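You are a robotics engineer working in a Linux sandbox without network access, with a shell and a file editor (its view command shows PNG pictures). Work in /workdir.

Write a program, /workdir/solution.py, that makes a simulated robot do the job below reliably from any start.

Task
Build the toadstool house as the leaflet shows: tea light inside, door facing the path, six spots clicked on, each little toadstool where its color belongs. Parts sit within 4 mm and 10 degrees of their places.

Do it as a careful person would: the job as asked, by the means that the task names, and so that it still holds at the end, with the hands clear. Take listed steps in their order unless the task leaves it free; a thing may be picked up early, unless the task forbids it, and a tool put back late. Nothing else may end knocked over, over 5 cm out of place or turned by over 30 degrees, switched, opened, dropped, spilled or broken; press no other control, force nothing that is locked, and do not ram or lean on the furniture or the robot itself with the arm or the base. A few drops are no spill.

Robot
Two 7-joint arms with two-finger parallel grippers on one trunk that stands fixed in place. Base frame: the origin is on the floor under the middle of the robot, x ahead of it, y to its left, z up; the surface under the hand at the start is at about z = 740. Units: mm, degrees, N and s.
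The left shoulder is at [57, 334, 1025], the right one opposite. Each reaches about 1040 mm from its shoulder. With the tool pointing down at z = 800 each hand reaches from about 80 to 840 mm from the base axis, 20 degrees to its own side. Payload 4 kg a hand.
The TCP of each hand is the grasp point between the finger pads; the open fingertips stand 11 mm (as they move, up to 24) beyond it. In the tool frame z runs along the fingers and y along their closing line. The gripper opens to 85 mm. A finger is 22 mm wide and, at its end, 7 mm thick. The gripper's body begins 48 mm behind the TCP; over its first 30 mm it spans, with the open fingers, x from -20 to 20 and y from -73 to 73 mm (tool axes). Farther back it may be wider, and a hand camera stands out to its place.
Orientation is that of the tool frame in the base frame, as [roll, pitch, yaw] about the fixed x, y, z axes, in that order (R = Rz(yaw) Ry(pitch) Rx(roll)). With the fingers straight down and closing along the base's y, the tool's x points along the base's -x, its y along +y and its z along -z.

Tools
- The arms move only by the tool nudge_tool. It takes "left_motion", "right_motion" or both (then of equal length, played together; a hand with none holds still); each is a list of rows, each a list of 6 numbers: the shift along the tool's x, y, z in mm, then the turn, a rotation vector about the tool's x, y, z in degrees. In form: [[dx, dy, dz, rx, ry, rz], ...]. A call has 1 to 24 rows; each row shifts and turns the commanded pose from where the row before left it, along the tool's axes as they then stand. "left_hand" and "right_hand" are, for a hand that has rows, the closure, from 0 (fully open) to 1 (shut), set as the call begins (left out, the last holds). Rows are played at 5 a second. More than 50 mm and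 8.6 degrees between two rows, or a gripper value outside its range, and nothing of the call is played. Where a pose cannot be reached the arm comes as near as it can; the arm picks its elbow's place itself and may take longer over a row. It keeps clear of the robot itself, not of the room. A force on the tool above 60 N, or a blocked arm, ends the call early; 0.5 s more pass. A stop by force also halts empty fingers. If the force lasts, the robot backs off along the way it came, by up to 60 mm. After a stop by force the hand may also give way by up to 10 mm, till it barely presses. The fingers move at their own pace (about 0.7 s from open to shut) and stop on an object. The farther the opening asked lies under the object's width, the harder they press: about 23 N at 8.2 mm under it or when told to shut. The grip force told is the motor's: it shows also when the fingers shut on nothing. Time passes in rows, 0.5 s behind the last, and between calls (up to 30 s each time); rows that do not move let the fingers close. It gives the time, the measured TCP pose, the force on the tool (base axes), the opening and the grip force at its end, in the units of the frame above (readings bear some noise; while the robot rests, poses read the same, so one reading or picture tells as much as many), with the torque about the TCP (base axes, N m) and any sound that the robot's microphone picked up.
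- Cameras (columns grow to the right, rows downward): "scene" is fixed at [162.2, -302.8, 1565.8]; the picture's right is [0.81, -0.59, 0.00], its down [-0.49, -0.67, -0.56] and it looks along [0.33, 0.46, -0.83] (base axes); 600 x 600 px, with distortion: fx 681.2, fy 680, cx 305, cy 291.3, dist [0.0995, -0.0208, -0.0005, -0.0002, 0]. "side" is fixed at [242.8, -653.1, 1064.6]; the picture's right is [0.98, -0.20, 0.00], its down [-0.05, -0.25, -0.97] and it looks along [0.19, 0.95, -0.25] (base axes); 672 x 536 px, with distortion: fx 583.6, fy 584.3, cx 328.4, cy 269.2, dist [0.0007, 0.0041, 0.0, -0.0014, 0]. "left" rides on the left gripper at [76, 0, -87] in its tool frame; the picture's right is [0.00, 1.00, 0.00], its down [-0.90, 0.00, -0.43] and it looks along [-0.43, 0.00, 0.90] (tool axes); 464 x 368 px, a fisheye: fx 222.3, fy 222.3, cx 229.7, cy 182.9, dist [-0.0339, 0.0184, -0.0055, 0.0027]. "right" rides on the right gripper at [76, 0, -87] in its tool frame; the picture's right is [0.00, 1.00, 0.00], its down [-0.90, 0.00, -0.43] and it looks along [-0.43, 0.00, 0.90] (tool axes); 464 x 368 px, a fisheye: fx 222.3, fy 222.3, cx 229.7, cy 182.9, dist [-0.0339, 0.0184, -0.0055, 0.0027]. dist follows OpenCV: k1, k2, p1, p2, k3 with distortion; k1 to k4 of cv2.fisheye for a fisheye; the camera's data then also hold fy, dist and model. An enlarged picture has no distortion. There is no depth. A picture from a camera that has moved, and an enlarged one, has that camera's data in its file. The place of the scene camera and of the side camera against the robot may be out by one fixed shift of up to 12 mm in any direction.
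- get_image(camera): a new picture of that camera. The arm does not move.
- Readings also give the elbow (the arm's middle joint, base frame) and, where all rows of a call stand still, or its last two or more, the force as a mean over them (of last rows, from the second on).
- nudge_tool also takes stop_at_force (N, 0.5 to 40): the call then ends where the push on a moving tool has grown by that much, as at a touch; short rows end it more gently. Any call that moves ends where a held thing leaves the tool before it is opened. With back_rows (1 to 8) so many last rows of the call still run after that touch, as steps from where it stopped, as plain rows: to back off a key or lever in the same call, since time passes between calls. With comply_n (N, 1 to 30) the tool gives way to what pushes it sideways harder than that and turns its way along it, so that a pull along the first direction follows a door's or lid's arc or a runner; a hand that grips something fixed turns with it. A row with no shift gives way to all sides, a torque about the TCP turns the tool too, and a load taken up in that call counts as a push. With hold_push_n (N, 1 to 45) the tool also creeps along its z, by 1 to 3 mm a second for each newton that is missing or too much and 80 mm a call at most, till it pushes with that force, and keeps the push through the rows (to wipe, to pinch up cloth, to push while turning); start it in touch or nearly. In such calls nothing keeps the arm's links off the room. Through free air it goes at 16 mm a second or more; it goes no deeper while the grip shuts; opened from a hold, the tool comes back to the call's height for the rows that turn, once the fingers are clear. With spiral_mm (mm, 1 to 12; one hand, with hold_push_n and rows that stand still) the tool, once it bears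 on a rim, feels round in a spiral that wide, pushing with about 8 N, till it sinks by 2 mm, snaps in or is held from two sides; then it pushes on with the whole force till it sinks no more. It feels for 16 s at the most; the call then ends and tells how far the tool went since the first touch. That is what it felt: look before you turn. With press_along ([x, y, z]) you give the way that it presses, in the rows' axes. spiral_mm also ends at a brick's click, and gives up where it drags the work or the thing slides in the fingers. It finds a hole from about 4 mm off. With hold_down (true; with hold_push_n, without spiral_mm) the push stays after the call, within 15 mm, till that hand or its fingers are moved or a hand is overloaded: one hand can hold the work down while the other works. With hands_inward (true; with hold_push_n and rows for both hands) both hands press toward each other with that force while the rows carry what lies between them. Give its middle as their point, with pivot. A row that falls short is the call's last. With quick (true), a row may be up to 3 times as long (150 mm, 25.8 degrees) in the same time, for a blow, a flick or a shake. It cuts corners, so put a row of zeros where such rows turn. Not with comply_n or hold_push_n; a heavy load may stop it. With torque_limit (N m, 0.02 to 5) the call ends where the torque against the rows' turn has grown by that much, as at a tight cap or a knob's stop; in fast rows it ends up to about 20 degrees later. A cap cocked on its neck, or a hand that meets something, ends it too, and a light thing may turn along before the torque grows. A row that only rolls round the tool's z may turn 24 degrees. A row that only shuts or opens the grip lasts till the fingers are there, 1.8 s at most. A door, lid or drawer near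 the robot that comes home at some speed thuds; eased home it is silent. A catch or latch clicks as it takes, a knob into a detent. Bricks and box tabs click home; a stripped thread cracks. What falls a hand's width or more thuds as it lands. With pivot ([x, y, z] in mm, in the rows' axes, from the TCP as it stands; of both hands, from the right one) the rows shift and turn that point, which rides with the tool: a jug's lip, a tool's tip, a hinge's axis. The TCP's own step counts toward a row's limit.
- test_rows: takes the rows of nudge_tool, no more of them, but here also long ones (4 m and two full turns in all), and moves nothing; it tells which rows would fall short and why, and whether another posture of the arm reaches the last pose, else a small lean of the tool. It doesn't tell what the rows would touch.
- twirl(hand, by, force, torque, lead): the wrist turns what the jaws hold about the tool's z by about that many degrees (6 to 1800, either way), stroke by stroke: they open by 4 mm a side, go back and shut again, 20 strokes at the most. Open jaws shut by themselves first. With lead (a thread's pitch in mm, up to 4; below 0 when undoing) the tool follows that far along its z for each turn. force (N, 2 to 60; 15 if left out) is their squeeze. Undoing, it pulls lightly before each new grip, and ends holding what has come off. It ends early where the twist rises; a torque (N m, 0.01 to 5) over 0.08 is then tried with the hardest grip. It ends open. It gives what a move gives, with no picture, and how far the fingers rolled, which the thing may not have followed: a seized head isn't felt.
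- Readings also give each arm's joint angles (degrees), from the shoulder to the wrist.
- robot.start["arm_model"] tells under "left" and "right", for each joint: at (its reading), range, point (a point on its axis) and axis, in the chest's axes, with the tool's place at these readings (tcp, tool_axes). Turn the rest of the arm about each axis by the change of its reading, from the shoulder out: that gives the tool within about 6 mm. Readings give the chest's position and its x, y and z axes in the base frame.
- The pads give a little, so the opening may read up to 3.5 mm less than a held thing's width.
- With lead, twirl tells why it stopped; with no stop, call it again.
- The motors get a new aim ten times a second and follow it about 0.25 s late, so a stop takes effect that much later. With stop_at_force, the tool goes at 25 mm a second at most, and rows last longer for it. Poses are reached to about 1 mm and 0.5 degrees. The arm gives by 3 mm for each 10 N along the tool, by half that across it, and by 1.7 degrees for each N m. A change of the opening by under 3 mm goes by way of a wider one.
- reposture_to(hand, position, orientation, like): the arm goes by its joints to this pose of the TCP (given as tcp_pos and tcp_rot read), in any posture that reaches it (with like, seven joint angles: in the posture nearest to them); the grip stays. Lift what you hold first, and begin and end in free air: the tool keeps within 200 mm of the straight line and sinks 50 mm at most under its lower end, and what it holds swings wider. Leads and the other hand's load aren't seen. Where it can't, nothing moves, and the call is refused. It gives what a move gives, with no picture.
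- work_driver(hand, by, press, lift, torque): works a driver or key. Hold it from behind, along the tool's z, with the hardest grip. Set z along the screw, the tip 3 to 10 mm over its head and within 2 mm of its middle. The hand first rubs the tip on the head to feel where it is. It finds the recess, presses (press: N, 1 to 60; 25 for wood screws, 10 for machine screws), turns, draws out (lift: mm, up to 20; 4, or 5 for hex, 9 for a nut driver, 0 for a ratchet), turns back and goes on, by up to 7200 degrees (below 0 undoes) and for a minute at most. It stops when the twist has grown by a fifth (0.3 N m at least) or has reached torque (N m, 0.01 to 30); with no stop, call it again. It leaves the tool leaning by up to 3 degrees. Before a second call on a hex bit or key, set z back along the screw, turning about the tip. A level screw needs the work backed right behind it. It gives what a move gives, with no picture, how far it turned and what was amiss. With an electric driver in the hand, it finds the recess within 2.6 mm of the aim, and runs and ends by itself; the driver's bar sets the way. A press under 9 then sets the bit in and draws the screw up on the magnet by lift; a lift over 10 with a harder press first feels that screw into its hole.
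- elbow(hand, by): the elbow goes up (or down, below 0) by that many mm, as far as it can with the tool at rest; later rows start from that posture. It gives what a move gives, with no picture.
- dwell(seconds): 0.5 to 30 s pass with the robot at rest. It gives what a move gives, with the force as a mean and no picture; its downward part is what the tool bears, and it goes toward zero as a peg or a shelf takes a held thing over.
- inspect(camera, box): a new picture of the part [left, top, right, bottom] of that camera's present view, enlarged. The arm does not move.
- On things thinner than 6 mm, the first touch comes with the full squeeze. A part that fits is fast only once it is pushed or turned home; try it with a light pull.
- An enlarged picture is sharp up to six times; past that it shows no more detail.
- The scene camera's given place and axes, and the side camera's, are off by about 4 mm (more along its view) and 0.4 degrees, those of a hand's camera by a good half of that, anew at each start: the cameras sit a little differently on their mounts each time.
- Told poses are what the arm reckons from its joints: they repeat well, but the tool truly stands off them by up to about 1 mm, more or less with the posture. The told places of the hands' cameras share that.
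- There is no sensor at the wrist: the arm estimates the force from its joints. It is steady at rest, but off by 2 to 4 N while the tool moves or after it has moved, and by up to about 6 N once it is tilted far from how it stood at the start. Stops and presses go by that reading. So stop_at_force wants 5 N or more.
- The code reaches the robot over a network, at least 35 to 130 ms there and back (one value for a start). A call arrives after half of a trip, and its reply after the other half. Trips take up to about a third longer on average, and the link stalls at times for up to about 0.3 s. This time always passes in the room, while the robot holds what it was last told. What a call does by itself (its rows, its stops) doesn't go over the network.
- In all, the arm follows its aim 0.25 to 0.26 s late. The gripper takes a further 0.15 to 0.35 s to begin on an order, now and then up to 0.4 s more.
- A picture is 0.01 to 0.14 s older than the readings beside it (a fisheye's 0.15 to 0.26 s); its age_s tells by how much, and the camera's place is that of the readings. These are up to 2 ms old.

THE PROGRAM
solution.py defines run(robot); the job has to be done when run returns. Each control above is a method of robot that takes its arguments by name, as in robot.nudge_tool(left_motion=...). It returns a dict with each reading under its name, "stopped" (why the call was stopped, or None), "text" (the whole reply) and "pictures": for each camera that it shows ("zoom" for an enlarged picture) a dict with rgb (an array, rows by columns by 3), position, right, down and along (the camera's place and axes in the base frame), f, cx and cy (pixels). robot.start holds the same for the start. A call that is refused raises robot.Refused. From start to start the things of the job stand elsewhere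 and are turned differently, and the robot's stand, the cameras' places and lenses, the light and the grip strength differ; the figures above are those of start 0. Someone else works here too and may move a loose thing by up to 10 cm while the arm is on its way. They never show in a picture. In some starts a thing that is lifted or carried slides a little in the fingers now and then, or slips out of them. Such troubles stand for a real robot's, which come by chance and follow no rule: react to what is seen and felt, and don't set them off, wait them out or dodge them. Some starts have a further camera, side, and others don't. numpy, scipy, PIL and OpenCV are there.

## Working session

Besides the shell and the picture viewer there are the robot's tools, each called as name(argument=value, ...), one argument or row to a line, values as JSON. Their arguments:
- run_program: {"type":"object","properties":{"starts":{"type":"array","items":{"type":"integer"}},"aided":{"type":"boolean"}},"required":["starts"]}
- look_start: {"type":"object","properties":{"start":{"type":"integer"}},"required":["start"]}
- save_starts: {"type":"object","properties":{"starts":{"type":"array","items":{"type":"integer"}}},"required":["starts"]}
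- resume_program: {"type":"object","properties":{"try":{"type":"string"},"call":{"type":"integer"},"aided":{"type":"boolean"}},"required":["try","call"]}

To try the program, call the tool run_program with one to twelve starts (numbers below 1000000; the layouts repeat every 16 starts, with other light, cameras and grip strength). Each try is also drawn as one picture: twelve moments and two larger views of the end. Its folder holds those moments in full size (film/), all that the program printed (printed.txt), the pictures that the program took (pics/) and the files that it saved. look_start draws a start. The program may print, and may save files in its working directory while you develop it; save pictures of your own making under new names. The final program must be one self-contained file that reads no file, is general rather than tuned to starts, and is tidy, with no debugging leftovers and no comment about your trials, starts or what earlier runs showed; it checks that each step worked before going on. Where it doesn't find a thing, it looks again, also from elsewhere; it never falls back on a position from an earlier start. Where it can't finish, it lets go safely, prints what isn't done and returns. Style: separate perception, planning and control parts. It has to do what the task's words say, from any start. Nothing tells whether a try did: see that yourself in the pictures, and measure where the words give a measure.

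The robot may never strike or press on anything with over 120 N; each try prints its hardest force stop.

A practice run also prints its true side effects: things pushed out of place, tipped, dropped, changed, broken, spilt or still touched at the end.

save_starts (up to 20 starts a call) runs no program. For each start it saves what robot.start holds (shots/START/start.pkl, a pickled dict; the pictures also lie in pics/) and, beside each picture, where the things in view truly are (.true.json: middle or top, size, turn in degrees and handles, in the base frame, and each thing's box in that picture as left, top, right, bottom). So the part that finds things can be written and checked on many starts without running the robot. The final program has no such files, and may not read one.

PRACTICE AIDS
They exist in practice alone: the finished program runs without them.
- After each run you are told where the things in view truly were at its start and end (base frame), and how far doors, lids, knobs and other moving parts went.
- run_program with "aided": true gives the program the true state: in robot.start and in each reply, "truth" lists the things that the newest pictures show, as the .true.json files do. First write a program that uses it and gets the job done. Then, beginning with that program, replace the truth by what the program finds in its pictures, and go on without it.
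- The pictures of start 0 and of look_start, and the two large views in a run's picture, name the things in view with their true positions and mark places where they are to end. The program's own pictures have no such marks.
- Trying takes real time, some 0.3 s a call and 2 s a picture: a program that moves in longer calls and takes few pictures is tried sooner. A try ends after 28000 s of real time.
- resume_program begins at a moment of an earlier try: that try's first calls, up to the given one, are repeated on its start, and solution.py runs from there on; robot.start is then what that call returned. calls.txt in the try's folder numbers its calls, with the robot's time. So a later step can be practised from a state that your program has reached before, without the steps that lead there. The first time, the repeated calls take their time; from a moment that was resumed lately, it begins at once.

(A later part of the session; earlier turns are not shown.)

```bash
cd /workdir && cat src/a_geometry.py src/b_kit.py
```

```text
"""Builds the toadstool house of the leaflet with a two-armed robot.

The file is laid out in parts: geometry, the kit and the hand as solid models,
perception (pictures -> poses), planning (poses -> grasps), control (grasps ->
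motions) and the job itself.  Units are mm, degrees and N.
"""
import functools
import itertools
from dataclasses import dataclass

import cv2
import numpy as np
from scipy import ndimage, optimize
from scipy.spatial.transform import Rotation, Slerp

# =============================================================================
# Geometry
# =============================================================================

X, Y, Z = np.eye(3)


def unit(v):
    v = np.asarray(v, float)
    return v / np.maximum(np.linalg.norm(v, axis=-1, keepdims=True), 1e-12)


def wrap(degrees, period=360.0):
    return (degrees + period / 2) % period - period / 2


def angle_between(a, b):
    return np.degrees(np.arccos(np.clip(np.sum(unit(a) * unit(b), axis=-1), -1, 1)))


def turn(vector):
    """Rotation matrix of a rotation vector given in degrees."""
    return cv2.Rodrigues(np.radians(np.asarray(vector, float)))[0]


def turn_vector(matrix):
    return Rotation.from_matrix(matrix[:3, :3]).as_rotvec(degrees=True)


def turn_onto(a, b):
    """The least rotation that takes direction a onto direction b."""
    axis = np.cross(a, b)
    if np.linalg.norm(axis) < 1e-9:
        axis = np.cross(a, X if abs(unit(a)[0]) < 0.9 else Y)
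    return turn(unit(axis) * angle_between(a, b))


def pose(rotation=None, at=(0, 0, 0)):
    result = np.eye(4)
    if rotation is not None:
        result[:3, :3] = rotation
    result[:3, 3] = at
    return result


def flat_pose(x, y, z=0.0, yaw=0.0):
    return pose(turn(Z * yaw), (x, y, z))


def small_motion(by):
    """The pose of three shifts and three turns."""
    return pose(turn(by[3:]), by[:3])


def inverse(frame):
    return np.linalg.inv(frame)


def apply(frame, points):
    return np.asarray(points, float) @ frame[:3, :3].T + frame[:3, 3]


def shifted(frame, shift):
    return pose(frame[:3, :3], frame[:3, 3] + shift)


def turned_about(frame, vector, point):
    rotation = turn(vector)
    return pose(rotation, point - rotation @ point) @ frame


def yaw_of(frame):
    return np.degrees(np.arctan2(frame[1, 0], frame[0, 0]))


def gap_between(a, b):
    """How far two poses are apart: mm and degrees."""
    return np.linalg.norm(a[:3, 3] - b[:3, 3]), np.linalg.norm(turn_vector(inverse(a) @ b))


def lean_of(frame):
    return angle_between(frame[:3, 2], Z)


@dataclass
class Solid:
    """A body of one colour, given by a stack of rings (ring, corner, xyz)."""
    colour: str
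    rings: np.ndarray
    smooth: bool = False        # rounded: only its outline shows, no creases

    def moved(self, frame):
        return Solid(self.colour, apply(frame, self.rings), self.smooth)


def lathe(colour, profile, at=(0, 0), sides=28, smooth=False):
    """A turned body; the profile (radius, height) runs outward, up and inward."""
    angles = np.arange(sides) * 2 * np.pi / sides
    return Solid(colour, np.array([np.c_[at[0] + r * np.cos(angles), at[1] + r * np.sin(angles),
                                         np.full(sides, z)] for r, z in profile]), smooth)


def prism(colour, outline, low, high, bevel=0.0):
    """An upright body over a convex, anticlockwise outline, its top edge bevelled."""
    outline = np.asarray(outline, float)
    inward = unit(np.roll(outline, -1, 0) - outline) @ np.array([[0, 1], [-1, 0]])
    before = np.roll(inward, 1, 0)
    inset = outline + bevel * (inward + before) / (1 + np.sum(inward * before, 1, keepdims=True))
    middle = np.tile(outline.mean(0), (len(outline), 1))
    levels = [(middle, low), (outline, low), (outline, high - bevel)]
    levels += [(inset, high), (middle, high)] if bevel else [(middle, high)]
    return Solid(colour, np.array([np.c_[ring, np.full(len(ring), z)] for ring, z in levels]))


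def block(colour, xs, ys, zs, bevel=0.0):
    corners = [(xs[0], ys[0]), (xs[1], ys[0]), (xs[1], ys[1]), (xs[0], ys[1])]
    return prism(colour, corners, zs[0], zs[1], bevel)


class Shape:
    """Solids joined into a mesh, with its edges and the faces on either side of them."""

    def __init__(self, solids):
        self.solids = list(solids)
        triangles, colours, ends, normals, smooth = [], [], [], [], []
        for solid in self.solids:
            a, b = solid.rings[:-1], np.roll(solid.rings[:-1], -1, 1)
            d, c = solid.rings[1:], np.roll(solid.rings[1:], -1, 1)
            normal = unit(np.cross(c - a, d - b))
            triangles += [np.stack(t, 2).reshape(-1, 3, 3) for t in ((a, b, c), (a, c, d))]
            colours += [solid.colour] * (2 * a.size // 3)
            padded = np.concatenate([-normal[:1], normal, -normal[-1:]])
            ends += [np.stack([solid.rings, np.roll(solid.rings, -1, 1)], 2), np.stack([a, d], 2)]
            normals += [np.stack([padded[:-1], padded[1:]], 2),
                        np.stack([np.roll(normal, 1, 1), normal], 2)]
            smooth += [solid.smooth] * ((solid.rings.size + a.size) // 3)
        triangles = np.concatenate(triangles)
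        areas = np.cross(triangles[:, 1] - triangles[:, 0], triangles[:, 2] - triangles[:, 0])
        real = np.linalg.norm(areas, axis=1) > 1e-6
        self.triangles, self.area_vectors = triangles[real], areas[real] / 2
        self.colours = np.array(colours)[real]
        ends = np.concatenate([e.reshape(-1, 2, 3) for e in ends])
        normals = np.concatenate([n.reshape(-1, 2, 3) for n in normals])
        real = np.linalg.norm(ends[:, 0] - ends[:, 1], axis=1) > 1e-6
        self.edges, self.edge_normals = ends[real], normals[real]
        bend = angle_between(self.edge_normals[:, 0], self.edge_normals[:, 1])
        self.sharp = (bend > 37) & ~np.array(smooth)[real]
        self.corners = np.concatenate([s.rings.reshape(-1, 3) for s in self.solids])
        self.middle = (self.corners.min(0) + self.corners.max(0)) / 2
        self.radius = np.linalg.norm(self.corners - self.middle, axis=1).max()

    def skin(self):
        """Points that cover the surface, about 1.2 mm apart."""
        points = [self.corners]
        for a, b, c in self.triangles:
            steps = int(max(np.linalg.norm(b - a), np.linalg.norm(c - a), np.linalg.norm(c - b)) / 1.2) + 1
            u, v = np.triu_indices(steps + 1)
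            points.append(a + np.outer(u, b - a) / steps + np.outer(steps - v, c - a) / steps)
        points = np.vstack(points)
        cells = np.round(points / [0.9, 0.9, 0.6]).astype(np.int64) @ [1, 10 ** 4, 10 ** 8]
        return points[np.unique(cells, return_index=True)[1]]

    def patches(self):
        """Equal shares of the surface: their middles, area vectors and colours."""
        count = 360
        run = np.cumsum(np.linalg.norm(self.area_vectors, axis=1))
        face = np.searchsorted(run, (np.arange(count) + 0.5) * run[-1] / count)
        weights = np.random.default_rng(0).dirichlet((1, 1, 1), count)
        return (np.einsum("nk,nkj->nj", weights, self.triangles[face]),
                unit(self.area_vectors[face]) * run[-1] / count, self.colours[face])

    def lowest(self, frame):
        return apply(frame, self.corners)[:, 2].min()


# =============================================================================
# The kit and the hand as solid models
# =============================================================================
# A part's frame has its origin under its middle and z up, as it stands in the house.
# Fronts (the path, the door, the window panes) face -y.

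LAWN = 12.5                     # height of the base's top
RACK_TOP = 10.0
HOUSE_AT = (0.0, 30.0)
TOADSTOOL_AT = {"orange": (-92.0, 30.0), "yellow": (92.0, 42.0), "purple": (88.0, -14.0)}
FENCE_AT = [(-50.0, -70.0), (50.0, -70.0)]
STUD_AT = [(37 * np.cos(a), 37 * np.sin(a)) for a in np.radians(np.arange(6) * 60)]
HEX = 1 / np.cos(np.pi / 6)     # corner radius of a hexagon per distance of its sides


def socket(colour, at, outer, inner, low, high):
    return lathe(colour, [(outer, low), (outer, high - 0.8), (outer - 0.8, high), (inner + 1.4, high),
                          (inner, high - 1.4), (inner, low), (0, low)], at, 24)


def base_solids():
    def outline(inset):
        corner = np.array([(120 - inset, 60 - 0.2 * inset), (114.3 - 0.85 * inset, 73.9 - 0.55 * inset),
                           (93.9 - 0.55 * inset, 94.3 - 0.85 * inset), (80 - 0.2 * inset, 100 - inset)])
        half = np.vstack([corner, corner[::-1] * [-1, 1]])
        return np.vstack([half, -half])

    kerb = [(26.8, LAWN), (26.8, 18), (25.3, 19.5), (21.2, 19.5), (19.7, 18), (19.7, LAWN)]
    solids = [prism("brown", outline(0), 0, 10), prism("grass", outline(2), 10, LAWN),
              lathe("stone", [(r * HEX, z) for r, z in kerb], HOUSE_AT, 6)]
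    solids += [lathe("stone", [(9.3, LAWN + 0.8), (0, LAWN + 0.8)], at, 12)
               for at in ((0.5, -18), (-3, -40), (3, -63), (-1, -85))]
    solids += [socket("grass", at, 10.6, 6.0, LAWN, 22.5) for at in TOADSTOOL_AT.values()]
    solids += [socket("grass", (x + dx, y), 9.2, 4.5, LAWN, 22.5) for x, y in FENCE_AT for dx in (-22, 22)]
    return solids


def rack_solids():
    solids = [block("wood", (-84.4, 84.4), (-99.4, 99.4), (0, RACK_TOP))]
    solids += [socket("wood", (x, 9.7), 9.5, 4.8, RACK_TOP, 20.2) for x in (-66, -22, 22, 66)]
    solids += [socket("wood", (x, 72.4), 10.8, 6, RACK_TOP, 20.2) for x in (-60, 0, 60)]
    solids += [socket("wood", (62.6, -70), 11.7, 6.8, RACK_TOP, 20.2)]
    return solids + [block("wood", (-82.6, 43.4), (y - 2.1, y + 2.1), (RACK_TOP, 16)) for y in (-70.3, -51.2)]


def tea_light_solids():
    return [lathe("white", [(0, 0), (19, 0), (19, 14.5), (17.5, 16), (0, 16)]),
            lathe("beige", [(3, 16), (4.3, 22), (0, 36)], sides=16, smooth=True)]


def wall_solids():
    outer, inner, slot = 32.5, 27.5, 9.0
    far, near = outer * HEX / 2, inner * HEX / 2
    solids = []
    for side, sill in ((0, 8.8), (60, 27.8), (-60, 27.8), (120, None), (180, None), (-120, None)):
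        if sill is None:
            pieces = [prism("beige", [(-far, -outer), (far, -outer), (near, -inner), (-near, -inner)], 0, 62, 1)]
        else:
            pieces = [prism("beige", [(-far, -outer), (-slot, -outer), (-slot, -inner), (-near, -inner)], 0, 62, 1),
                      prism("beige", [(slot, -outer), (far, -outer), (near, -inner), (slot, -inner)], 0, 62, 1),
                      block("beige", (-slot, slot), (-outer, -inner), (0, sill))]
        solids += [piece.moved(flat_pose(0, 0, 0, side)) for piece in pieces]
    return solids


def panel_solids(colour, height):
    solids = [block(colour, (-12.4, 12.4), (-6, -2.6), (0, height - 9.2)),
              block("beige", (-8.45, 8.45), (-2.6, 3.5), (0.4, height)),
              block("beige", (-11.4, 11.4), (3.5, 6), (0, height - 9.2))]
    if colour == "blue":
        solids += [block("pane", (x, x + 7.7), (-6.15, -6), (z, z + 7.7)) for x in (-8.7, 1) for z in (2.9, 12.6)]
    return solids


def roof_solids():
    dome = [(0, 6), (57, 6), (61, 10), (55.8, 20.6), (31.8, 34.5), (13, 38), (0, 38)]
    solids = [lathe("beige", [(0, 0), (26.7 * HEX, 0), (26.7 * HEX, 6)], sides=6),
              lathe("red", dome, sides=40, smooth=True),
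              lathe("red", [(13, 38), (13, 56), (7.8, 56), (6.6, 54.8), (6.6, 41), (0, 41)])]
    for at in STUD_AT:
        solids += [lathe("red", [(8.8, 25), (8.8, 36.6), (0, 36.6)], at, 20),
                   lathe("red", [(2.9, 36.6), (2.9, 42), (1.9, 43), (0, 43)], at, 12)]
    return solids


def spot_solids():
    return [lathe("white", [(0, 6), (3.2, 6), (3.2, 1.2), (4.4, 0), (9.5, 0), (9.5, 7.4), (6.1, 10.7), (0, 12)])]


def chimney_solids():
    return [lathe("slate", [(0, 0), (5.95, 0), (5.95, 15)]),
            lathe("slate", [(0, 15), (9.5, 15), (9.5, 36)]),
            lathe("slate", [(0, 36), (12, 36), (12, 40.5), (10.5, 42), (0, 42)])]


def toadstool_solids(colour, radius, height):
    cap = [(0, height - 13.4), (0.8 * radius, height - 13.4), (radius, height - 9.8),
           (0.69 * radius, height - 2.8), (0, height)]
    return [lathe("beige", [(0, 0), (5.5, 0), (5.5, height - 13.4)], sides=20), lathe(colour, cap, smooth=True)]


def fence_solids():
    solids = [lathe("beige", [(0, 0), (4, 0), (4, 42.5), (2.5, 44), (0, 44)], (x, 0), 16) for x in (-22, 22)]
    solids += [block("beige", (x - 2.6, x + 2.6), (-3.1, 3.1), (13.5, 40.4)) for x in (-10.4, 0, 10.4)]
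    return solids + [block("beige", (-19, 19), (-2, 2), (z - 2, z + 2)) for z in (19.6, 31.6)]


@dataclass
class Grip:
    """Where the pads take a part, in the part's frame."""
    centre: tuple
    across: np.ndarray          # the closing line
    width: float
    depth: float                # how far the fingertips best reach past the centre
    tilts: tuple = (-180, 180)  # turn of the hand about the closing line, 0 from above
    cost: float = 0.0


@dataclass(eq=False)
class Kind:
    name: str
    shape: Shape
    marks: tuple = ()           # colours that give it away
    symmetry: int = 1           # how often it repeats about z; ROUND for a turned part
    rests: tuple = ((0, 0, 0),)  # turns in which it lies still, from upright to upside down
    grips: tuple = ()
    entry: float = 0.0          # how far it slides into its place
    rights_itself: float = 0.0  # lean from which it drops back upright
    count: int = 1


ROUND = 24
FLAT_RESTS = ((0, 0, 0), (90, 0, 0), (-90, 0, 0), (0, 90, 0), (0, -90, 0))


def lying(*leans):
    return tuple((lean, 0, 0) for lean in (0, *leans))


def panel_kind(name, colour, height, entry, count):
    top = height - 9.2
    grips = (Grip((0, 0, top - 6), Y, 12, 7),
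             Grip((0, -4.3, top - 6), X, 24.8, 5, (-10, 100), 8),
             Grip((0, 4.7, top - 6), X, 22.8, 3.5, (-100, -25), 8))
    return Kind(name, Shape(panel_solids(colour, height)), (colour, "beige"), 1, FLAT_RESTS, grips, entry,
                count=count)


def toadstool_kind(colour, radius, height):
    return Kind(colour + " toadstool", Shape(toadstool_solids(colour, radius, height)), (colour,), ROUND,
                lying(74, 122, 165), (Grip((0, 0, height - 9.8), X, 2 * radius, 8),), 10)


BASE = Kind("garden base", Shape(base_solids()), ("grass",))
STONEWORK = Shape(solid for solid in BASE.shape.solids if solid.colour == "stone")
RACK = Kind("rack", Shape(rack_solids()), ("wood",))
TEA_LIGHT = Kind("tea light", Shape(tea_light_solids()), ("white",), ROUND, lying(90, 134),
                 (Grip((0, 0, 12), X, 38, 3.2),), 7, 35)
WALL = Kind("wall", Shape(wall_solids()), ("beige",), 1, ((0, 0, 0),),
            tuple(Grip(tuple(turn(Z * a) @ [0, 30, 54]), turn(Z * a) @ Y, 5, 10, (-20, 20)) for a in (0, 60, -60)), 7)
DOOR = panel_kind("door", "brown", 52, 52.6, 1)
WINDOW = panel_kind("window", "blue", 33, 33.4, 2)
ROOF = Kind("roof", Shape(roof_solids()), ("red",), 6, ((0, 0, 0),), (Grip((0, 0, 50), Y, 26, 7, (-20, 20)),), 6)
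SPOT = Kind("spot", Shape(spot_solids()), ("white",), ROUND, lying(90, 168),
            (Grip((0, 0, 4.5), X, 19, 3),), 6.4, 40, 6)
CHIMNEY = Kind("chimney", Shape(chimney_solids()), ("slate",), ROUND, lying(83, 180),
               (Grip((0, 0, 38.3), X, 24, 8),), 15)
TOADSTOOLS = {colour: toadstool_kind(colour, radius, height)
              for colour, radius, height in (("purple", 12.7, 36), ("yellow", 13.7, 40), ("orange", 15.6, 46))}
FENCE = Kind("fence", Shape(fence_solids()), ("beige",), 2, ((0, 0, 0), (90, 0, 0)),
             (Grip((0, 0, 33), Y, 6.3, 8, (-20, 20)), Grip((0, 0, 34), X, 52, 7, cost=15)), 10, count=2)
PARTS = (ROOF, WALL, TEA_LIGHT, FENCE, DOOR, *TOADSTOOLS.values(), WINDOW, CHIMNEY, SPOT)


@dataclass(eq=False)
class Step:
    """One part of the leaflet: its kind, what it goes onto and its pose on that."""
    kind: Kind
    onto: Kind
    seat: np.ndarray
    clicks: bool = False


def leaflet_steps():
    def slot(side, sill):
        return flat_pose(0, 0, 0, side) @ flat_pose(0, -30.45, sill)

    return [Step(TEA_LIGHT, BASE, flat_pose(*HOUSE_AT, LAWN)),
            Step(WALL, BASE, flat_pose(*HOUSE_AT, LAWN)),
            Step(WINDOW, WALL, slot(60, 28.6)), Step(WINDOW, WALL, slot(-60, 28.6)), Step(DOOR, WALL, slot(0, 9.4)),
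            Step(ROOF, WALL, flat_pose(0, 0, 56)),
            *[Step(SPOT, ROOF, flat_pose(*at, 36.6), clicks=True) for at in STUD_AT],
            Step(CHIMNEY, ROOF, flat_pose(0, 0, 41)),
            *[Step(kind, BASE, flat_pose(*TOADSTOOL_AT[colour], LAWN)) for colour, kind in TOADSTOOLS.items()],
            *[Step(FENCE, BASE, flat_pose(*at, LAWN)) for at in FENCE_AT]]


FULL_OPENING = 85.0
PAD_HALF = 11.0


def fingertip(opening):
    """How far the fingertips stand beyond the TCP; they swing on an arc."""
    return np.sqrt(57.5 ** 2 - (opening / 2 - 5.7) ** 2) - 33


def hand_boxes(opening, widest):
    """The hand as boxes (x, y and z ranges) while the fingers move between two openings."""
    tip, near, far = fingertip(opening), opening / 2, widest / 2
    finger = [((-11, 11), (near, far + 7), (tip - 37.5, tip)),
              ((-8.5, 8.5), (near + 7, far + 14), (tip - 37.5, tip - 6)),
              ((-15, 15), (near + 1, far + 33), (tip - 55, tip - 37.5))]
    span = min(75, far + 49)
    return (finger + [(x, (-y[1], -y[0]), z) for x, y, z in finger]
            + [((-21, 21), (-span, span), (tip - 70, tip - 55)), ((-22, 22), (-75, 75), (-100, tip - 70)),
               ((-40, 40), (-42, 42), (-140, -76)), ((-48, 48), (-48, 48), (-340, -140)),
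               ((62, 104), (-18, 18), (-125, -84)), ((-60, -36), (-18, 18), (-130, -86)),
               ((38, 88), (-48, 48), (-178, -148))])


@functools.lru_cache(64)
def hand_shape(opening):
    return Shape(block("black", *box) for box in hand_boxes(opening, opening)[:8])
```

```bash
cd /workdir && cat src/c_edges.py src/d_search.py
```

```text
# =============================================================================
# Perception: pictures, and fitting a model to their edges
# =============================================================================

# Colours against the table's: mean and spread of log(red/green), log(blue/green), log(brightness).
TINTS = {"table": ((0, -0.01, -0.15), (0.028, 0.04, 0.4)),
         "wood": ((0.37, -0.36, -0.15), (0.06, 0.085, 0.4)),
         "grass": ((-0.24, -0.57, -0.55), (0.06, 0.11, 0.4)),
         "white": ((0.13, 0.05, 0.25), (0.04, 0.06, 0.35)),
         "stone": ((0.13, 0.04, 0.0), (0.04, 0.06, 0.3)),
         "slate": ((0.14, 0.03, -0.55), (0.035, 0.05, 0.27)),
         "beige": ((0.17, -0.11, -0.2), (0.05, 0.09, 0.5)),
         "brown": ((0.6, -0.4, -1.2), (0.13, 0.15, 0.45)),
         "blue": ((-0.3, 0.55, -0.85), (0.2, 0.22, 0.4)),
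         "pane": ((0.17, -0.55, -0.2), (0.07, 0.25, 0.4)),
         "red": ((1.1, 0, -0.55), (0.3, 0.11, 0.35)),
         "orange": ((0.66, -0.9, -0.35), (0.09, 0.3, 0.3)),
         "yellow": ((0.29, -1.3, -0.25), (0.08, 0.4, 0.3)),
         "purple": ((0.5, 0.78, -0.3), (0.12, 0.17, 0.3))}
COLOURS = sorted(TINTS)
GROUNDS = ("table", "wood", "grass")


def tints_of(rgb):
    red, green, blue = cv2.split(np.log(cv2.GaussianBlur(rgb.astype(np.float32), (0, 0), 1.0) + 4))
    return np.dstack([red - green, blue - green, (red + green + blue) / 3])


def table_tint(tints, guess, widths):
    """The commonest bright tint near a guess, and its brightness."""
    tints = tints.reshape(-1, 3)[::7]
    tints = tints[tints[:, 2] > 4.3] if np.any(tints[:, 2] > 4.3) else tints
    for width in widths:
        weights = np.exp(-0.5 * np.sum((tints[:, :2] - guess[:2]) ** 2, 1) / width ** 2)
        guess = (weights @ tints + 100 * np.asarray(guess)) / (weights.sum() + 100)
    return guess


@dataclass
class Lens:
    """What is known of a hand's camera: its pose on the hand and how it renders the table."""
    mount: np.ndarray
    table: tuple = (-0.07, -0.19, 5.0)

    def learn_table(self, views):
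        tints = np.array([tints_of(view.rgb)[::3, ::3] for view in views])
        self.table = table_tint(tints, self.table, [0.06] * 4 + [0.03] * 6)


class View:
    """One undistorted picture, the pose of the hand that took it and what is in its way."""

    def __init__(self, picture, lens, hand, screens=()):
        self.rgb, self.lens, self.hand, self.screens = picture["rgb"], lens, hand, list(screens)
        self.f, self.centre = picture["f"], np.array([picture["cx"], picture["cy"]])
        self.size = np.array(self.rgb.shape[1::-1])

    @property
    def camera(self):
        return self.hand @ self.lens.mount

    @property
    def eye(self):
        return self.camera[:3, 3]

    def tone(self):
        return cv2.GaussianBlur(np.log(self.rgb.astype(np.float32) + 25), (0, 0), 0.8)

    def evidence(self):
        """For each colour and pixel: from -1 (it is not that colour) to 1 (it is)."""
        tints = tints_of(self.rgb)
        tints -= table_tint(tints, self.lens.table, [0.025] * 4)
        likelihood = {}
        for colour, (mean, spread) in TINTS.items():
            distance = np.sum(((tints - np.float32(mean)) / np.float32(spread)) ** 2, 2)
            likelihood[colour] = -0.5 * distance - np.float32(np.log(np.prod(spread)))
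        odds = [likelihood[colour] - np.max([likelihood[g] for g in GROUNDS if g != colour], 0).clip(1)
                for colour in COLOURS]
        return np.tanh(np.array(odds) / 2).astype(np.float16)

    def shows(self, colours):
        return np.max([self.evidence[COLOURS.index(colour)] for colour in colours], 0) > 0

    def project(self, points):
        camera = self.camera
        local = (points - camera[:3, 3]) @ camera[:3, :3]
        return self.centre + self.f * local[..., :2] / np.maximum(local[..., 2:], 1.0)

    def inside(self, pixels, margin=0):
        return np.all((pixels >= margin) & (pixels <= self.size - 1 - margin), axis=-1)

    def scale(self, point):
        """Pixels per mm at that point."""
        return self.f / max((point - self.eye) @ self.camera[:3, 2], 1.0)

    def outline_mask(self, bodies, grow=0.0):
        """The pixels that these bodies (shape, frame) cover, grown by some mm."""
        mask = np.zeros(self.rgb.shape[:2], np.uint8)
        for shape, frame in bodies:
            for solid in shape.solids:
                corners = apply(frame, solid.rings.reshape(-1, 3))
                hull = cv2.convexHull(np.round(self.project(corners)).astype(np.int32))
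                cv2.fillConvexPoly(mask, hull, 1)
                if grow:
                    cv2.polylines(mask, [hull], True, 1, int(np.clip(2 * grow * self.scale(corners[0]), 1, 40)))
        return mask > 0


def hidden(eye, points, bodies, slack=0.6):
    """Which points are screened from the eye by one of the bodies (shape, frame)."""
    rays = points - eye
    lengths = np.linalg.norm(rays, axis=1)
    result = np.zeros(len(points), bool)
    for shape, frame in bodies:
        to_middle = apply(frame, shape.middle) - eye
        near = np.flatnonzero(~result & (np.linalg.norm(np.cross(rays, to_middle), axis=1) < shape.radius * lengths))
        if not len(near):
            continue
        corners = shape.triangles - apply(inverse(frame), eye)
        facing = np.sum(shape.area_vectors * corners[:, 0], 1) < 0
        corners, normals = corners[facing], shape.area_vectors[facing]
        direction = (rays[near] @ frame[:3, :3]).astype(np.float32)
        sides = np.cross(corners, np.roll(corners, -1, 1)).astype(np.float32)
        ray, face = np.nonzero((direction @ sides[:, 0].T < 0) & (direction @ sides[:, 1].T < 0)
                               & (direction @ sides[:, 2].T < 0))
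        share = np.sum(normals[face] * corners[face, 0], 1) / np.sum(normals[face] * direction[ray], 1)
        result[near[ray[(1 - share) * lengths[near[ray]] > slack]]] = True
    return result


def edge_samples(view, shape, frame, others=(), most=350):
    """Points on the model's visible edges (model frame) and their normals in the picture."""
    eye = apply(inverse(frame), view.eye)
    facing = np.einsum("nkj,nj->nk", shape.edge_normals, eye - shape.edges[:, 0]) > 0
    edges = shape.edges[(facing[:, 0] != facing[:, 1]) | (shape.sharp & facing[:, 0])]
    ends = view.project(apply(frame, edges))
    lengths = np.linalg.norm(ends[:, 1] - ends[:, 0], axis=1).clip(1e-6, 3000)
    run = np.cumsum(lengths)
    marks = np.arange(1.0, run[-1], 3.0)
    which = np.searchsorted(run, marks)
    share = 1 - (run[which] - marks) / lengths[which]
    points = edges[which, 0] + share[:, None] * (edges[which, 1] - edges[which, 0])
    kept = np.flatnonzero(view.inside(view.project(apply(frame, points)), 4))
    kept = kept[::len(kept) // (2 * most) + 1]
    kept = kept[~hidden(view.eye, apply(frame, points[kept]), [*view.screens, (shape, frame), *others])]
    along = unit(ends[which[kept], 1] - ends[which[kept], 0])
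    return points[kept], np.c_[-along[:, 1], along[:, 0]]


def edge_profiles(view, pixels, normals, reach):
    """The picture's contrast along each normal, from -reach to reach pixels."""
    if not len(pixels):
        return np.zeros((0, 2 * reach + 1))
    steps = np.arange(-reach - 1, reach + 2)
    grid = (pixels[:, None] + steps[None, :, None] * normals[:, None]).astype(np.float32)
    along = np.c_[-normals[:, 1], normals[:, 0]].astype(np.float32)[:, None]
    tone = sum(cv2.remap(view.tone, grid + k * along, None, cv2.INTER_LINEAR, borderMode=cv2.BORDER_REPLICATE)
               for k in (-1.5, 0, 1.5)) / 3
    return np.linalg.norm(tone[:, 2:] - tone[:, :-2], axis=2)


def nearest_peaks(profiles, width):
    """For each profile the offset and the strength (0 to 1) of the likeliest edge."""
    reach = profiles.shape[1] // 2
    a, b, c = profiles[:, :-2], profiles[:, 1:-1], profiles[:, 2:]
    offsets = np.arange(1 - reach, reach) + np.clip(0.5 * (a - c) / np.minimum(a - 2 * b + c, -1e-6), -1, 1)
    strength = np.where((b >= a) & (b > c) & (b > 0.035), b / (b + 0.1), 0)
    best = np.arange(len(b)), (strength * np.exp(-0.5 * (offsets / width) ** 2)).argmax(1)
    return offsets[best], strength[best]


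@dataclass
class Fit:
    frame: np.ndarray
    support: float              # share of the model's edges that the pictures bear out
    samples: int


GUESSES = np.vstack([np.zeros(6), np.random.default_rng(0).normal(size=(2500, 6))])


def fit_edges(views, shape, frame, spread, axes=None, others=()):
    """Moves a model till its edges lie on those of the pictures.

    spread holds the doubt (mm, degrees) along and about the axes, by default the room's
    axes through the model's origin.
    """
    axes = pose(at=frame[:3, 3]) if axes is None else axes
    spread, motion = np.array(spread, float), np.zeros(6)

    def moved(by):
        return axes @ small_motion(by) @ inverse(axes) @ frame

    def measure(samples, reach):
        profiles, slopes = [], []
        nudged = [moved(motion + 0.01 * step) for step in np.eye(6)]
        for view, (points, normals) in zip(views, samples):
            pixels = view.project(apply(moved(motion), points))
            profiles.append(edge_profiles(view, pixels, normals, reach))
            slopes.append(np.stack([np.sum((view.project(apply(f, points)) - pixels) * normals, 1) / 0.01
                                    for f in nudged], 1))
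        return np.vstack(profiles), np.vstack(slopes)

    def sample():
        return [edge_samples(view, shape, moved(motion), others) for view in views]

    profiles, slopes = measure(sample(), 45)
    if len(profiles) < 12:
        return Fit(frame, 0.0, len(profiles))
    thinned = slice(None, None, len(profiles) // 400 + 1)
    strength = ndimage.gaussian_filter1d(profiles[thinned] / (profiles[thinned] + 0.15), 1.2, axis=1)
    for narrowing in (1.0, 0.3):
        guesses = motion + GUESSES * spread * narrowing
        columns = np.clip(np.round(guesses @ slopes[thinned].T).astype(int) + 45, 0, 90)
        merit = strength[np.arange(len(strength)), columns].mean(1) - 0.003 * np.sum((guesses / spread) ** 2, 1)
        motion = guesses[merit.argmax()]
    for widths in ((3.0, 2.0), (1.6, 1.3, 1.1, 1.1)):
        samples = sample()
        for width in widths:
            profiles, slopes = measure(samples, 9)
            offsets, strength = nearest_peaks(profiles, width)
            weights = strength / (1 + (offsets / width) ** 2) ** 2 / 6
            motion = motion + np.linalg.solve(slopes.T @ (slopes * weights[:, None]) + np.diag(spread ** -2.0),
                                              slopes.T @ (weights * offsets) - motion / spread ** 2)
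    borne = np.minimum(strength / 0.5, 1) * (np.abs(offsets) < 1.6)
    return Fit(moved(motion), borne.sum() / max(len(borne), 1), len(borne))


def calibrate(lens, views, shape, frame):
    """Corrects the camera's pose on the hand so that views of one thing from all sides agree.

    Returns the thing's pose and by how many mm the views still disagree.
    """
    told, first = lens.mount, frame
    marks = np.array([(x, y, shape.middle[2]) for x in (-80, 0, 80) for y in (-80, 0, 80)])
    prior = np.array([2, 2, 4, 0.2, 0.2, 0.2, 9, 9, 1.5, 0.03, 0.03, 5])

    def poses(by):
        return told @ small_motion(by[:6]), first @ small_motion(by[6:])

    def errors(by):
        mount, place = poses(by)
        misses = [apply(inverse(view.hand @ mount) @ place, marks) - seen for view, seen in zip(views, sightings)]
        return np.r_[np.ravel(misses) / 0.7, by / prior]

    def fitted(view, along):
        axes = pose(view.camera[:3, :3], frame[:3, 3])
        return fit_edges([view], shape, shifted(frame, along * axes[:3, 2]), (doubt, doubt, doubt, 0.25, 0.25, 0.7), axes)

    solution = np.zeros(12)
    for doubt, depths in ((2.5, (-8, -4, 0, 4, 8)), (1.5, (-3, 0, 3)), (0.8, (0,))):
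        fits = [max((fitted(view, depth) for depth in depths), key=lambda fit: fit.support) for view in views]
        sightings = [apply(inverse(view.camera) @ fit.frame, marks) for view, fit in zip(views, fits)]
        solution = optimize.least_squares(errors, solution, loss="soft_l1").x
        lens.mount, frame = poses(solution)
    return frame, 0.7 * np.sqrt(np.mean(errors(solution)[:-12] ** 2))
# =============================================================================
# Perception: finding the things and keeping track of them
# =============================================================================

FIELD = np.array([[200, -460], [940, 680]])     # the corners of what is searched and mapped
MAP_STEP = 2.0
FOUND = 0.55                                    # quality from which a sighting counts


@dataclass(eq=False)
class Thing:
    kind: Kind
    frame: np.ndarray
    rest: int = 0               # how it lies, as an index into kind.rests
    quality: float = 1.0
    built: bool = False         # it is the base or has its place on it

    @property
    def body(self):
        return self.kind.shape, self.frame

    @property
    def middle(self):
        return apply(self.frame, self.kind.shape.middle)


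def resting_pose(kind, rest, xy, floor, yaw):
    """The pose of a part that lies so, with its middle over xy."""
    tilted = pose(turn(kind.rests[rest]))
    middle = apply(tilted, kind.shape.middle)
    return flat_pose(*xy, floor, yaw) @ shifted(tilted, [-middle[0], -middle[1], -kind.shape.lowest(tilted)])


def rest_of(kind, frame):
    """Which of its ways to lie is nearest to this pose."""
    up = frame[2, :3]
    if kind.symmetry == ROUND:
        up = np.array([0, np.hypot(*up[:2]), up[2]])
    elif kind.symmetry == 2:
        up = np.abs(up)
    return int(np.argmin([angle_between(turn(rest)[2], up) for rest in kind.rests]))


def distinct_yaws(kind, rest):
    lean, step = kind.rests[rest], 15 if kind.shape.radius < 100 else 5
    if not any(lean) or kind.symmetry == ROUND and lean[0] > 150:
        return np.arange(0, 360 / kind.symmetry, step)
    return np.arange(0, 360, step)


def field_grid(step, height):
    xs, ys = np.arange(*FIELD[:, 0], step), np.arange(*FIELD[:, 1], step)
    return np.stack(np.broadcast_arrays(xs[:, None], ys[None, :], float(height)), -1)


def mosaic(view, layer, grid):
    """A layer of the picture read out at the grid's points; 0 where the picture ends."""
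    return cv2.remap(layer.astype(np.float32), view.project(grid).astype(np.float32), None, cv2.INTER_NEAREST)


def colour_match(view, shape, frame, shifts, others):
    """For each shift the model's area that has its colour less what hasn't; and its area in view.

    Upright faces take on the colour of the ground, so they count for less.
    """
    points, areas, colours = shape.patches
    points, areas = apply(frame, points), areas @ frame[:3, :3].T
    areas = np.sum(areas * unit(view.eye - points), 1) * (0.25 + 0.75 * unit(areas)[:, 2].clip(0))
    seen = (areas > 0) & view.inside(view.project(points))
    seen[seen] = ~hidden(view.eye, points[seen], [*view.screens, (shape, frame), *others], 0.05)
    pixels = np.clip(np.round(view.project(points[seen] + shifts[:, None])), 0, view.size - 1).astype(int)
    evidence = view.evidence[np.searchsorted(COLOURS, colours[seen]), pixels[..., 1], pixels[..., 0]]
    return evidence @ areas[seen], areas[seen].sum()


def quality_of(views, shape, fit, others):
    """From 0 to 1: the colours match, the edges are there and, in some view, nothing else adjoins."""
    matched = area = alone = 0
    body = [(shape, fit.frame)]
    for view in views:
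        match, seen = colour_match(view, shape, fit.frame, np.zeros((1, 3)), others)
        matched, area = matched + match[0], area + seen
        ring = view.outline_mask(body, 5) & ~view.outline_mask(body, 2) & ~view.outline_mask(view.screens, 1)
        whole = view.inside(view.project(apply(fit.frame, shape.corners))).mean()
        if ring.any() and (whole > 0.9 or shape.radius > 60):
            known = view.outline_mask([other for other in others if other[0].radius < 100], 1.5)
            alone = max(alone, np.mean((view.shows(GROUNDS) | known)[ring]))
    colour = (1 + matched / max(area, 1)) / 2
    return colour * np.sqrt(fit.support) * np.interp(alone, (0.5, 0.95), (0.55, 1)) * min(fit.samples / 30, 1)


class World:
    """What is known of the table and the things on it."""

    def __init__(self, table_height):
        self.table = table_height
        self.things = []
        self.mistaken = []      # sightings that a closer look did not bear out
        self.clutter = np.zeros(field_grid(MAP_STEP, 0).shape[:2])      # heights of what is not of the kit

    def of(self, kind):
        return [thing for thing in self.things if thing.kind is kind]

    def loose(self, kind):
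        return [thing for thing in self.of(kind) if not thing.built]

    def bodies(self, near=None, reach=130, without=None):
        return [thing.body for thing in self.things if thing is not without and (
            near is None or np.linalg.norm(thing.middle[:2] - near[:2]) < reach + thing.kind.shape.radius)]

    def move(self, thing, frame):
        """Corrects the pose of a built thing; all else that is built goes along."""
        change = frame @ inverse(thing.frame)
        for other in self.things:
            if other.built:
                other.frame = change @ other.frame

    def floor(self, xy):
        """The height of what a loose part would lie on at these places."""
        heights = np.full(np.shape(xy)[:-1], float(self.table))
        for kind, top in ((RACK, RACK_TOP), (BASE, LAWN)):
            for thing in self.of(kind):
                local = (xy - thing.frame[:2, 3]) @ thing.frame[:2, :2]
                heights[np.all(np.abs(local) < kind.shape.corners.max(0)[:2], axis=-1)] = thing.frame[2, 3] + top
        return heights

    def identify(self, views, kind, xy, reach, without=None):
        """The likeliest pose of such a thing with its middle within reach of xy."""
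        centre = np.array([*xy, self.table + kind.shape.middle[2]])
        views = [view for view in views if view.inside(view.project(centre), -0.3 * kind.shape.radius)]
        views = sorted(views, key=lambda view: np.abs(view.project(centre) - view.size / 2).max())[:4]
        if not views:
            return Thing(kind, pose(at=centre), quality=0)
        others = self.bodies(centre, 80, without)
        steps = np.linspace(-reach, reach, 13)
        shifts = np.array([(dx, dy, 0) for dx in steps for dy in steps])
        floors = self.floor(xy + shifts[:, :2]) if kind in PARTS else np.full(len(shifts), self.table)
        guesses = []
        for floor, rest in itertools.product(set(floors), range(len(kind.rests))):
            allowed = shifts[floors == floor]
            frames = [resting_pose(kind, rest, xy, floor, yaw) for yaw in distinct_yaws(kind, rest)]
            scores = np.array([sum(colour_match(view, kind.shape, frame, allowed, others)[0] for view in views)
                               for frame in frames])
            best = scores.max(1)
            peaks = np.flatnonzero((best >= np.roll(best, 1)) & (best >= np.roll(best, -1)) | (len(best) < 6))
            guesses += [(best[k], Thing(kind, shifted(frames[k], allowed[scores[k].argmax()]), rest))
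                        for k in peaks[np.argsort(-best[peaks])][:max(3, 6 // len(kind.rests))]]
        least = max(0.55 * max(score for score, _ in guesses), 0.02 * kind.shape.radius ** 2)
        sightings = [self.refined(views, thing, (0.6 + reach / 12, min(6, 300 / kind.shape.radius)), others)
                     for score, thing in guesses if score > least]
        sightings = sorted(sightings, key=lambda thing: -thing.quality)[:3]
        sightings = [self.refined(views, thing, (1, 2), others) for thing in sightings]
        return max(sightings, key=lambda thing: thing.quality * (0.93 if thing.rest else 1),
                   default=Thing(kind, pose(at=centre), quality=0))

    @staticmethod
    def refined(views, thing, doubt, others):
        """A resting thing fitted to the edges, given the doubt of its place and its yaw."""
        fit = fit_edges(views, thing.kind.shape, thing.frame, (doubt[0], doubt[0], 0.3, 0.05, 0.05, doubt[1]),
                        pose(at=thing.middle), others)
        return Thing(thing.kind, fit.frame, thing.rest, quality_of(views, thing.kind.shape, fit, others))

    def map_clutter(self, views):
        """Carves away the space through which a picture shows bare table or a known thing."""
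        in_sight = [~view.outline_mask(view.screens) for view in views]
        clear = [ndimage.binary_opening(view.shows(["table"])) | view.outline_mask(self.bodies(), 3.5)
                 for view in views]
        ground = field_grid(MAP_STEP, self.table)
        xs = ground[:, 0, 0]
        bare = sum(mosaic(view, a & b, ground) for view, a, b in zip(views, in_sight, clear)) > 0
        edge = xs[np.argmax(bare.mean(1) > 0.25)] + 4
        heights = np.zeros(bare.shape)
        for level in (4, 19, 34, 49):
            carved = np.zeros(bare.shape, bool)
            for view, a, b in zip(views, in_sight, clear):
                height = view.eye[2] - self.table
                past_edge = view.eye[0] + (xs - view.eye[0]) * height / (height - level) < edge
                carved |= mosaic(view, a & b, ground + Z * level) > 0
                carved |= (mosaic(view, a, ground + Z * level) > 0) & past_edge[:, None]
            heights[ndimage.binary_opening(~carved, np.ones((2, 2)))] = level + 9
        behind = np.zeros(bare.shape[1])
        for row, tall, x in zip(heights, ndimage.binary_closing(heights > 50, np.ones((7, 7))), xs):
            behind = (behind + MAP_STEP) * tall * (x > 680)         # the leaflet rises away from the robot
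            row[tall] = 58 + np.minimum(1.8 * behind[tall], 280)
        unseen = sum(mosaic(view, a, ground) for view, a in zip(views, in_sight)) == 0
        heights[unseen] = np.maximum(heights[unseen], 220)
        heights[xs < edge] = -1
        self.clutter = heights

    def seeds(self, views, kind, count):
        """Places where the pictures show the kind's colours and nothing else accounts for them."""
        size = min(np.ptp(kind.shape.corners, axis=0)[:2].max(), 160) / MAP_STEP
        grid = field_grid(MAP_STEP, 0.7 * kind.shape.corners[:, 2].max())
        grid[..., 2] += self.floor(grid[..., :2])
        parts = [(STONEWORK, thing.frame) if thing.kind is BASE else thing.body
                 for thing in self.things if thing.kind is not RACK]
        votes = seen = 0
        for view in views:
            in_sight = ~view.outline_mask(view.screens)
            votes = votes + mosaic(view, view.shows(kind.marks) & in_sight & ~view.outline_mask(parts, 1.5), grid)
            seen = seen + mosaic(view, in_sight, grid)
        votes = votes / np.maximum(seen, 1)
        response = ndimage.gaussian_filter(votes, 0.3 * size) - ndimage.gaussian_filter(votes, 0.6 * size)
        peaks = (response == ndimage.maximum_filter(response, int(size))) & (response > 0.02)
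        if kind in PARTS:
            core = ndimage.distance_transform_edt(self.clutter != 0) * MAP_STEP > 62
            peaks &= (self.clutter >= 0) & (ndimage.distance_transform_edt(~core) * MAP_STEP > 64)
        return grid[peaks][np.argsort(-response[peaks])[:count], :2]

    def search(self, views, kind):
        """Adds the things of this kind that are still missing, as far as the pictures show them."""
        missing = kind.count - len(self.of(kind))
        if missing < 1:
            return
        reach = 6 + 0.2 * kind.shape.radius
        seeds = self.seeds(views, kind, 2 * missing + (10 if kind in PARTS else 2))
        sightings = [self.identify(views, kind, xy, reach) for xy in seeds]
        for thing, other in itertools.product(sightings, self.mistaken):
            if other.kind is kind and np.linalg.norm(thing.middle - other.middle) < 10:
                thing.quality -= 0.12
        for thing in sorted(sightings, key=lambda thing: -thing.quality):
            apart = all(np.linalg.norm(thing.middle - other.middle) > 14 for other in self.things)
            if thing.quality > FOUND and apart and len(self.of(kind)) < kind.count:
                self.things.append(thing)


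def fit_held(view, kind, frame, pivot):
    """The pose of a part between the pads, where it may have slid or turned about the pivot."""
    def fitted(start, spread):
        return fit_edges([view], kind.shape, start, spread, pose(view.hand[:3, :3], apply(start, pivot)))

    steady = fitted(frame, (0.8, 0.2, 0.4, 1, 2, 0.5))
    if steady.support > 0.8:
        return steady
    rolls = (0, 14, -14, 28, -28) if kind.symmetry == ROUND else (0,)
    pitches = (0, 15, -15, 30, -30) if steady.support < 0.7 else (0,)
    shifts = (0, 6, -6) if steady.support < 0.7 and len(rolls) == 1 else (0,)
    starts = [shifted(turned_about(frame, view.hand[:3, :3] @ (roll, pitch, 0), apply(frame, pivot)), shift * view.hand[:3, 0])
              for roll, pitch, shift in itertools.product(rolls, pitches, shifts)]
    fits = sorted((fitted(start, (2.5, 0.5, 2.5, len(rolls), 5, 0.7)) for start in starts), key=lambda fit: -fit.support)
    for spread in ((1.5, 0.4, 2, 0.6 * len(rolls), 3, 0.5), (0.8, 0.2, 1, 1, 2, 0.5)):
        fits = [fitted(fit.frame, spread) for fit in fits[:4]]
    slid = max(fits, key=lambda fit: fit.support)
    return slid if slid.support > steady.support + 0.08 else steady
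```

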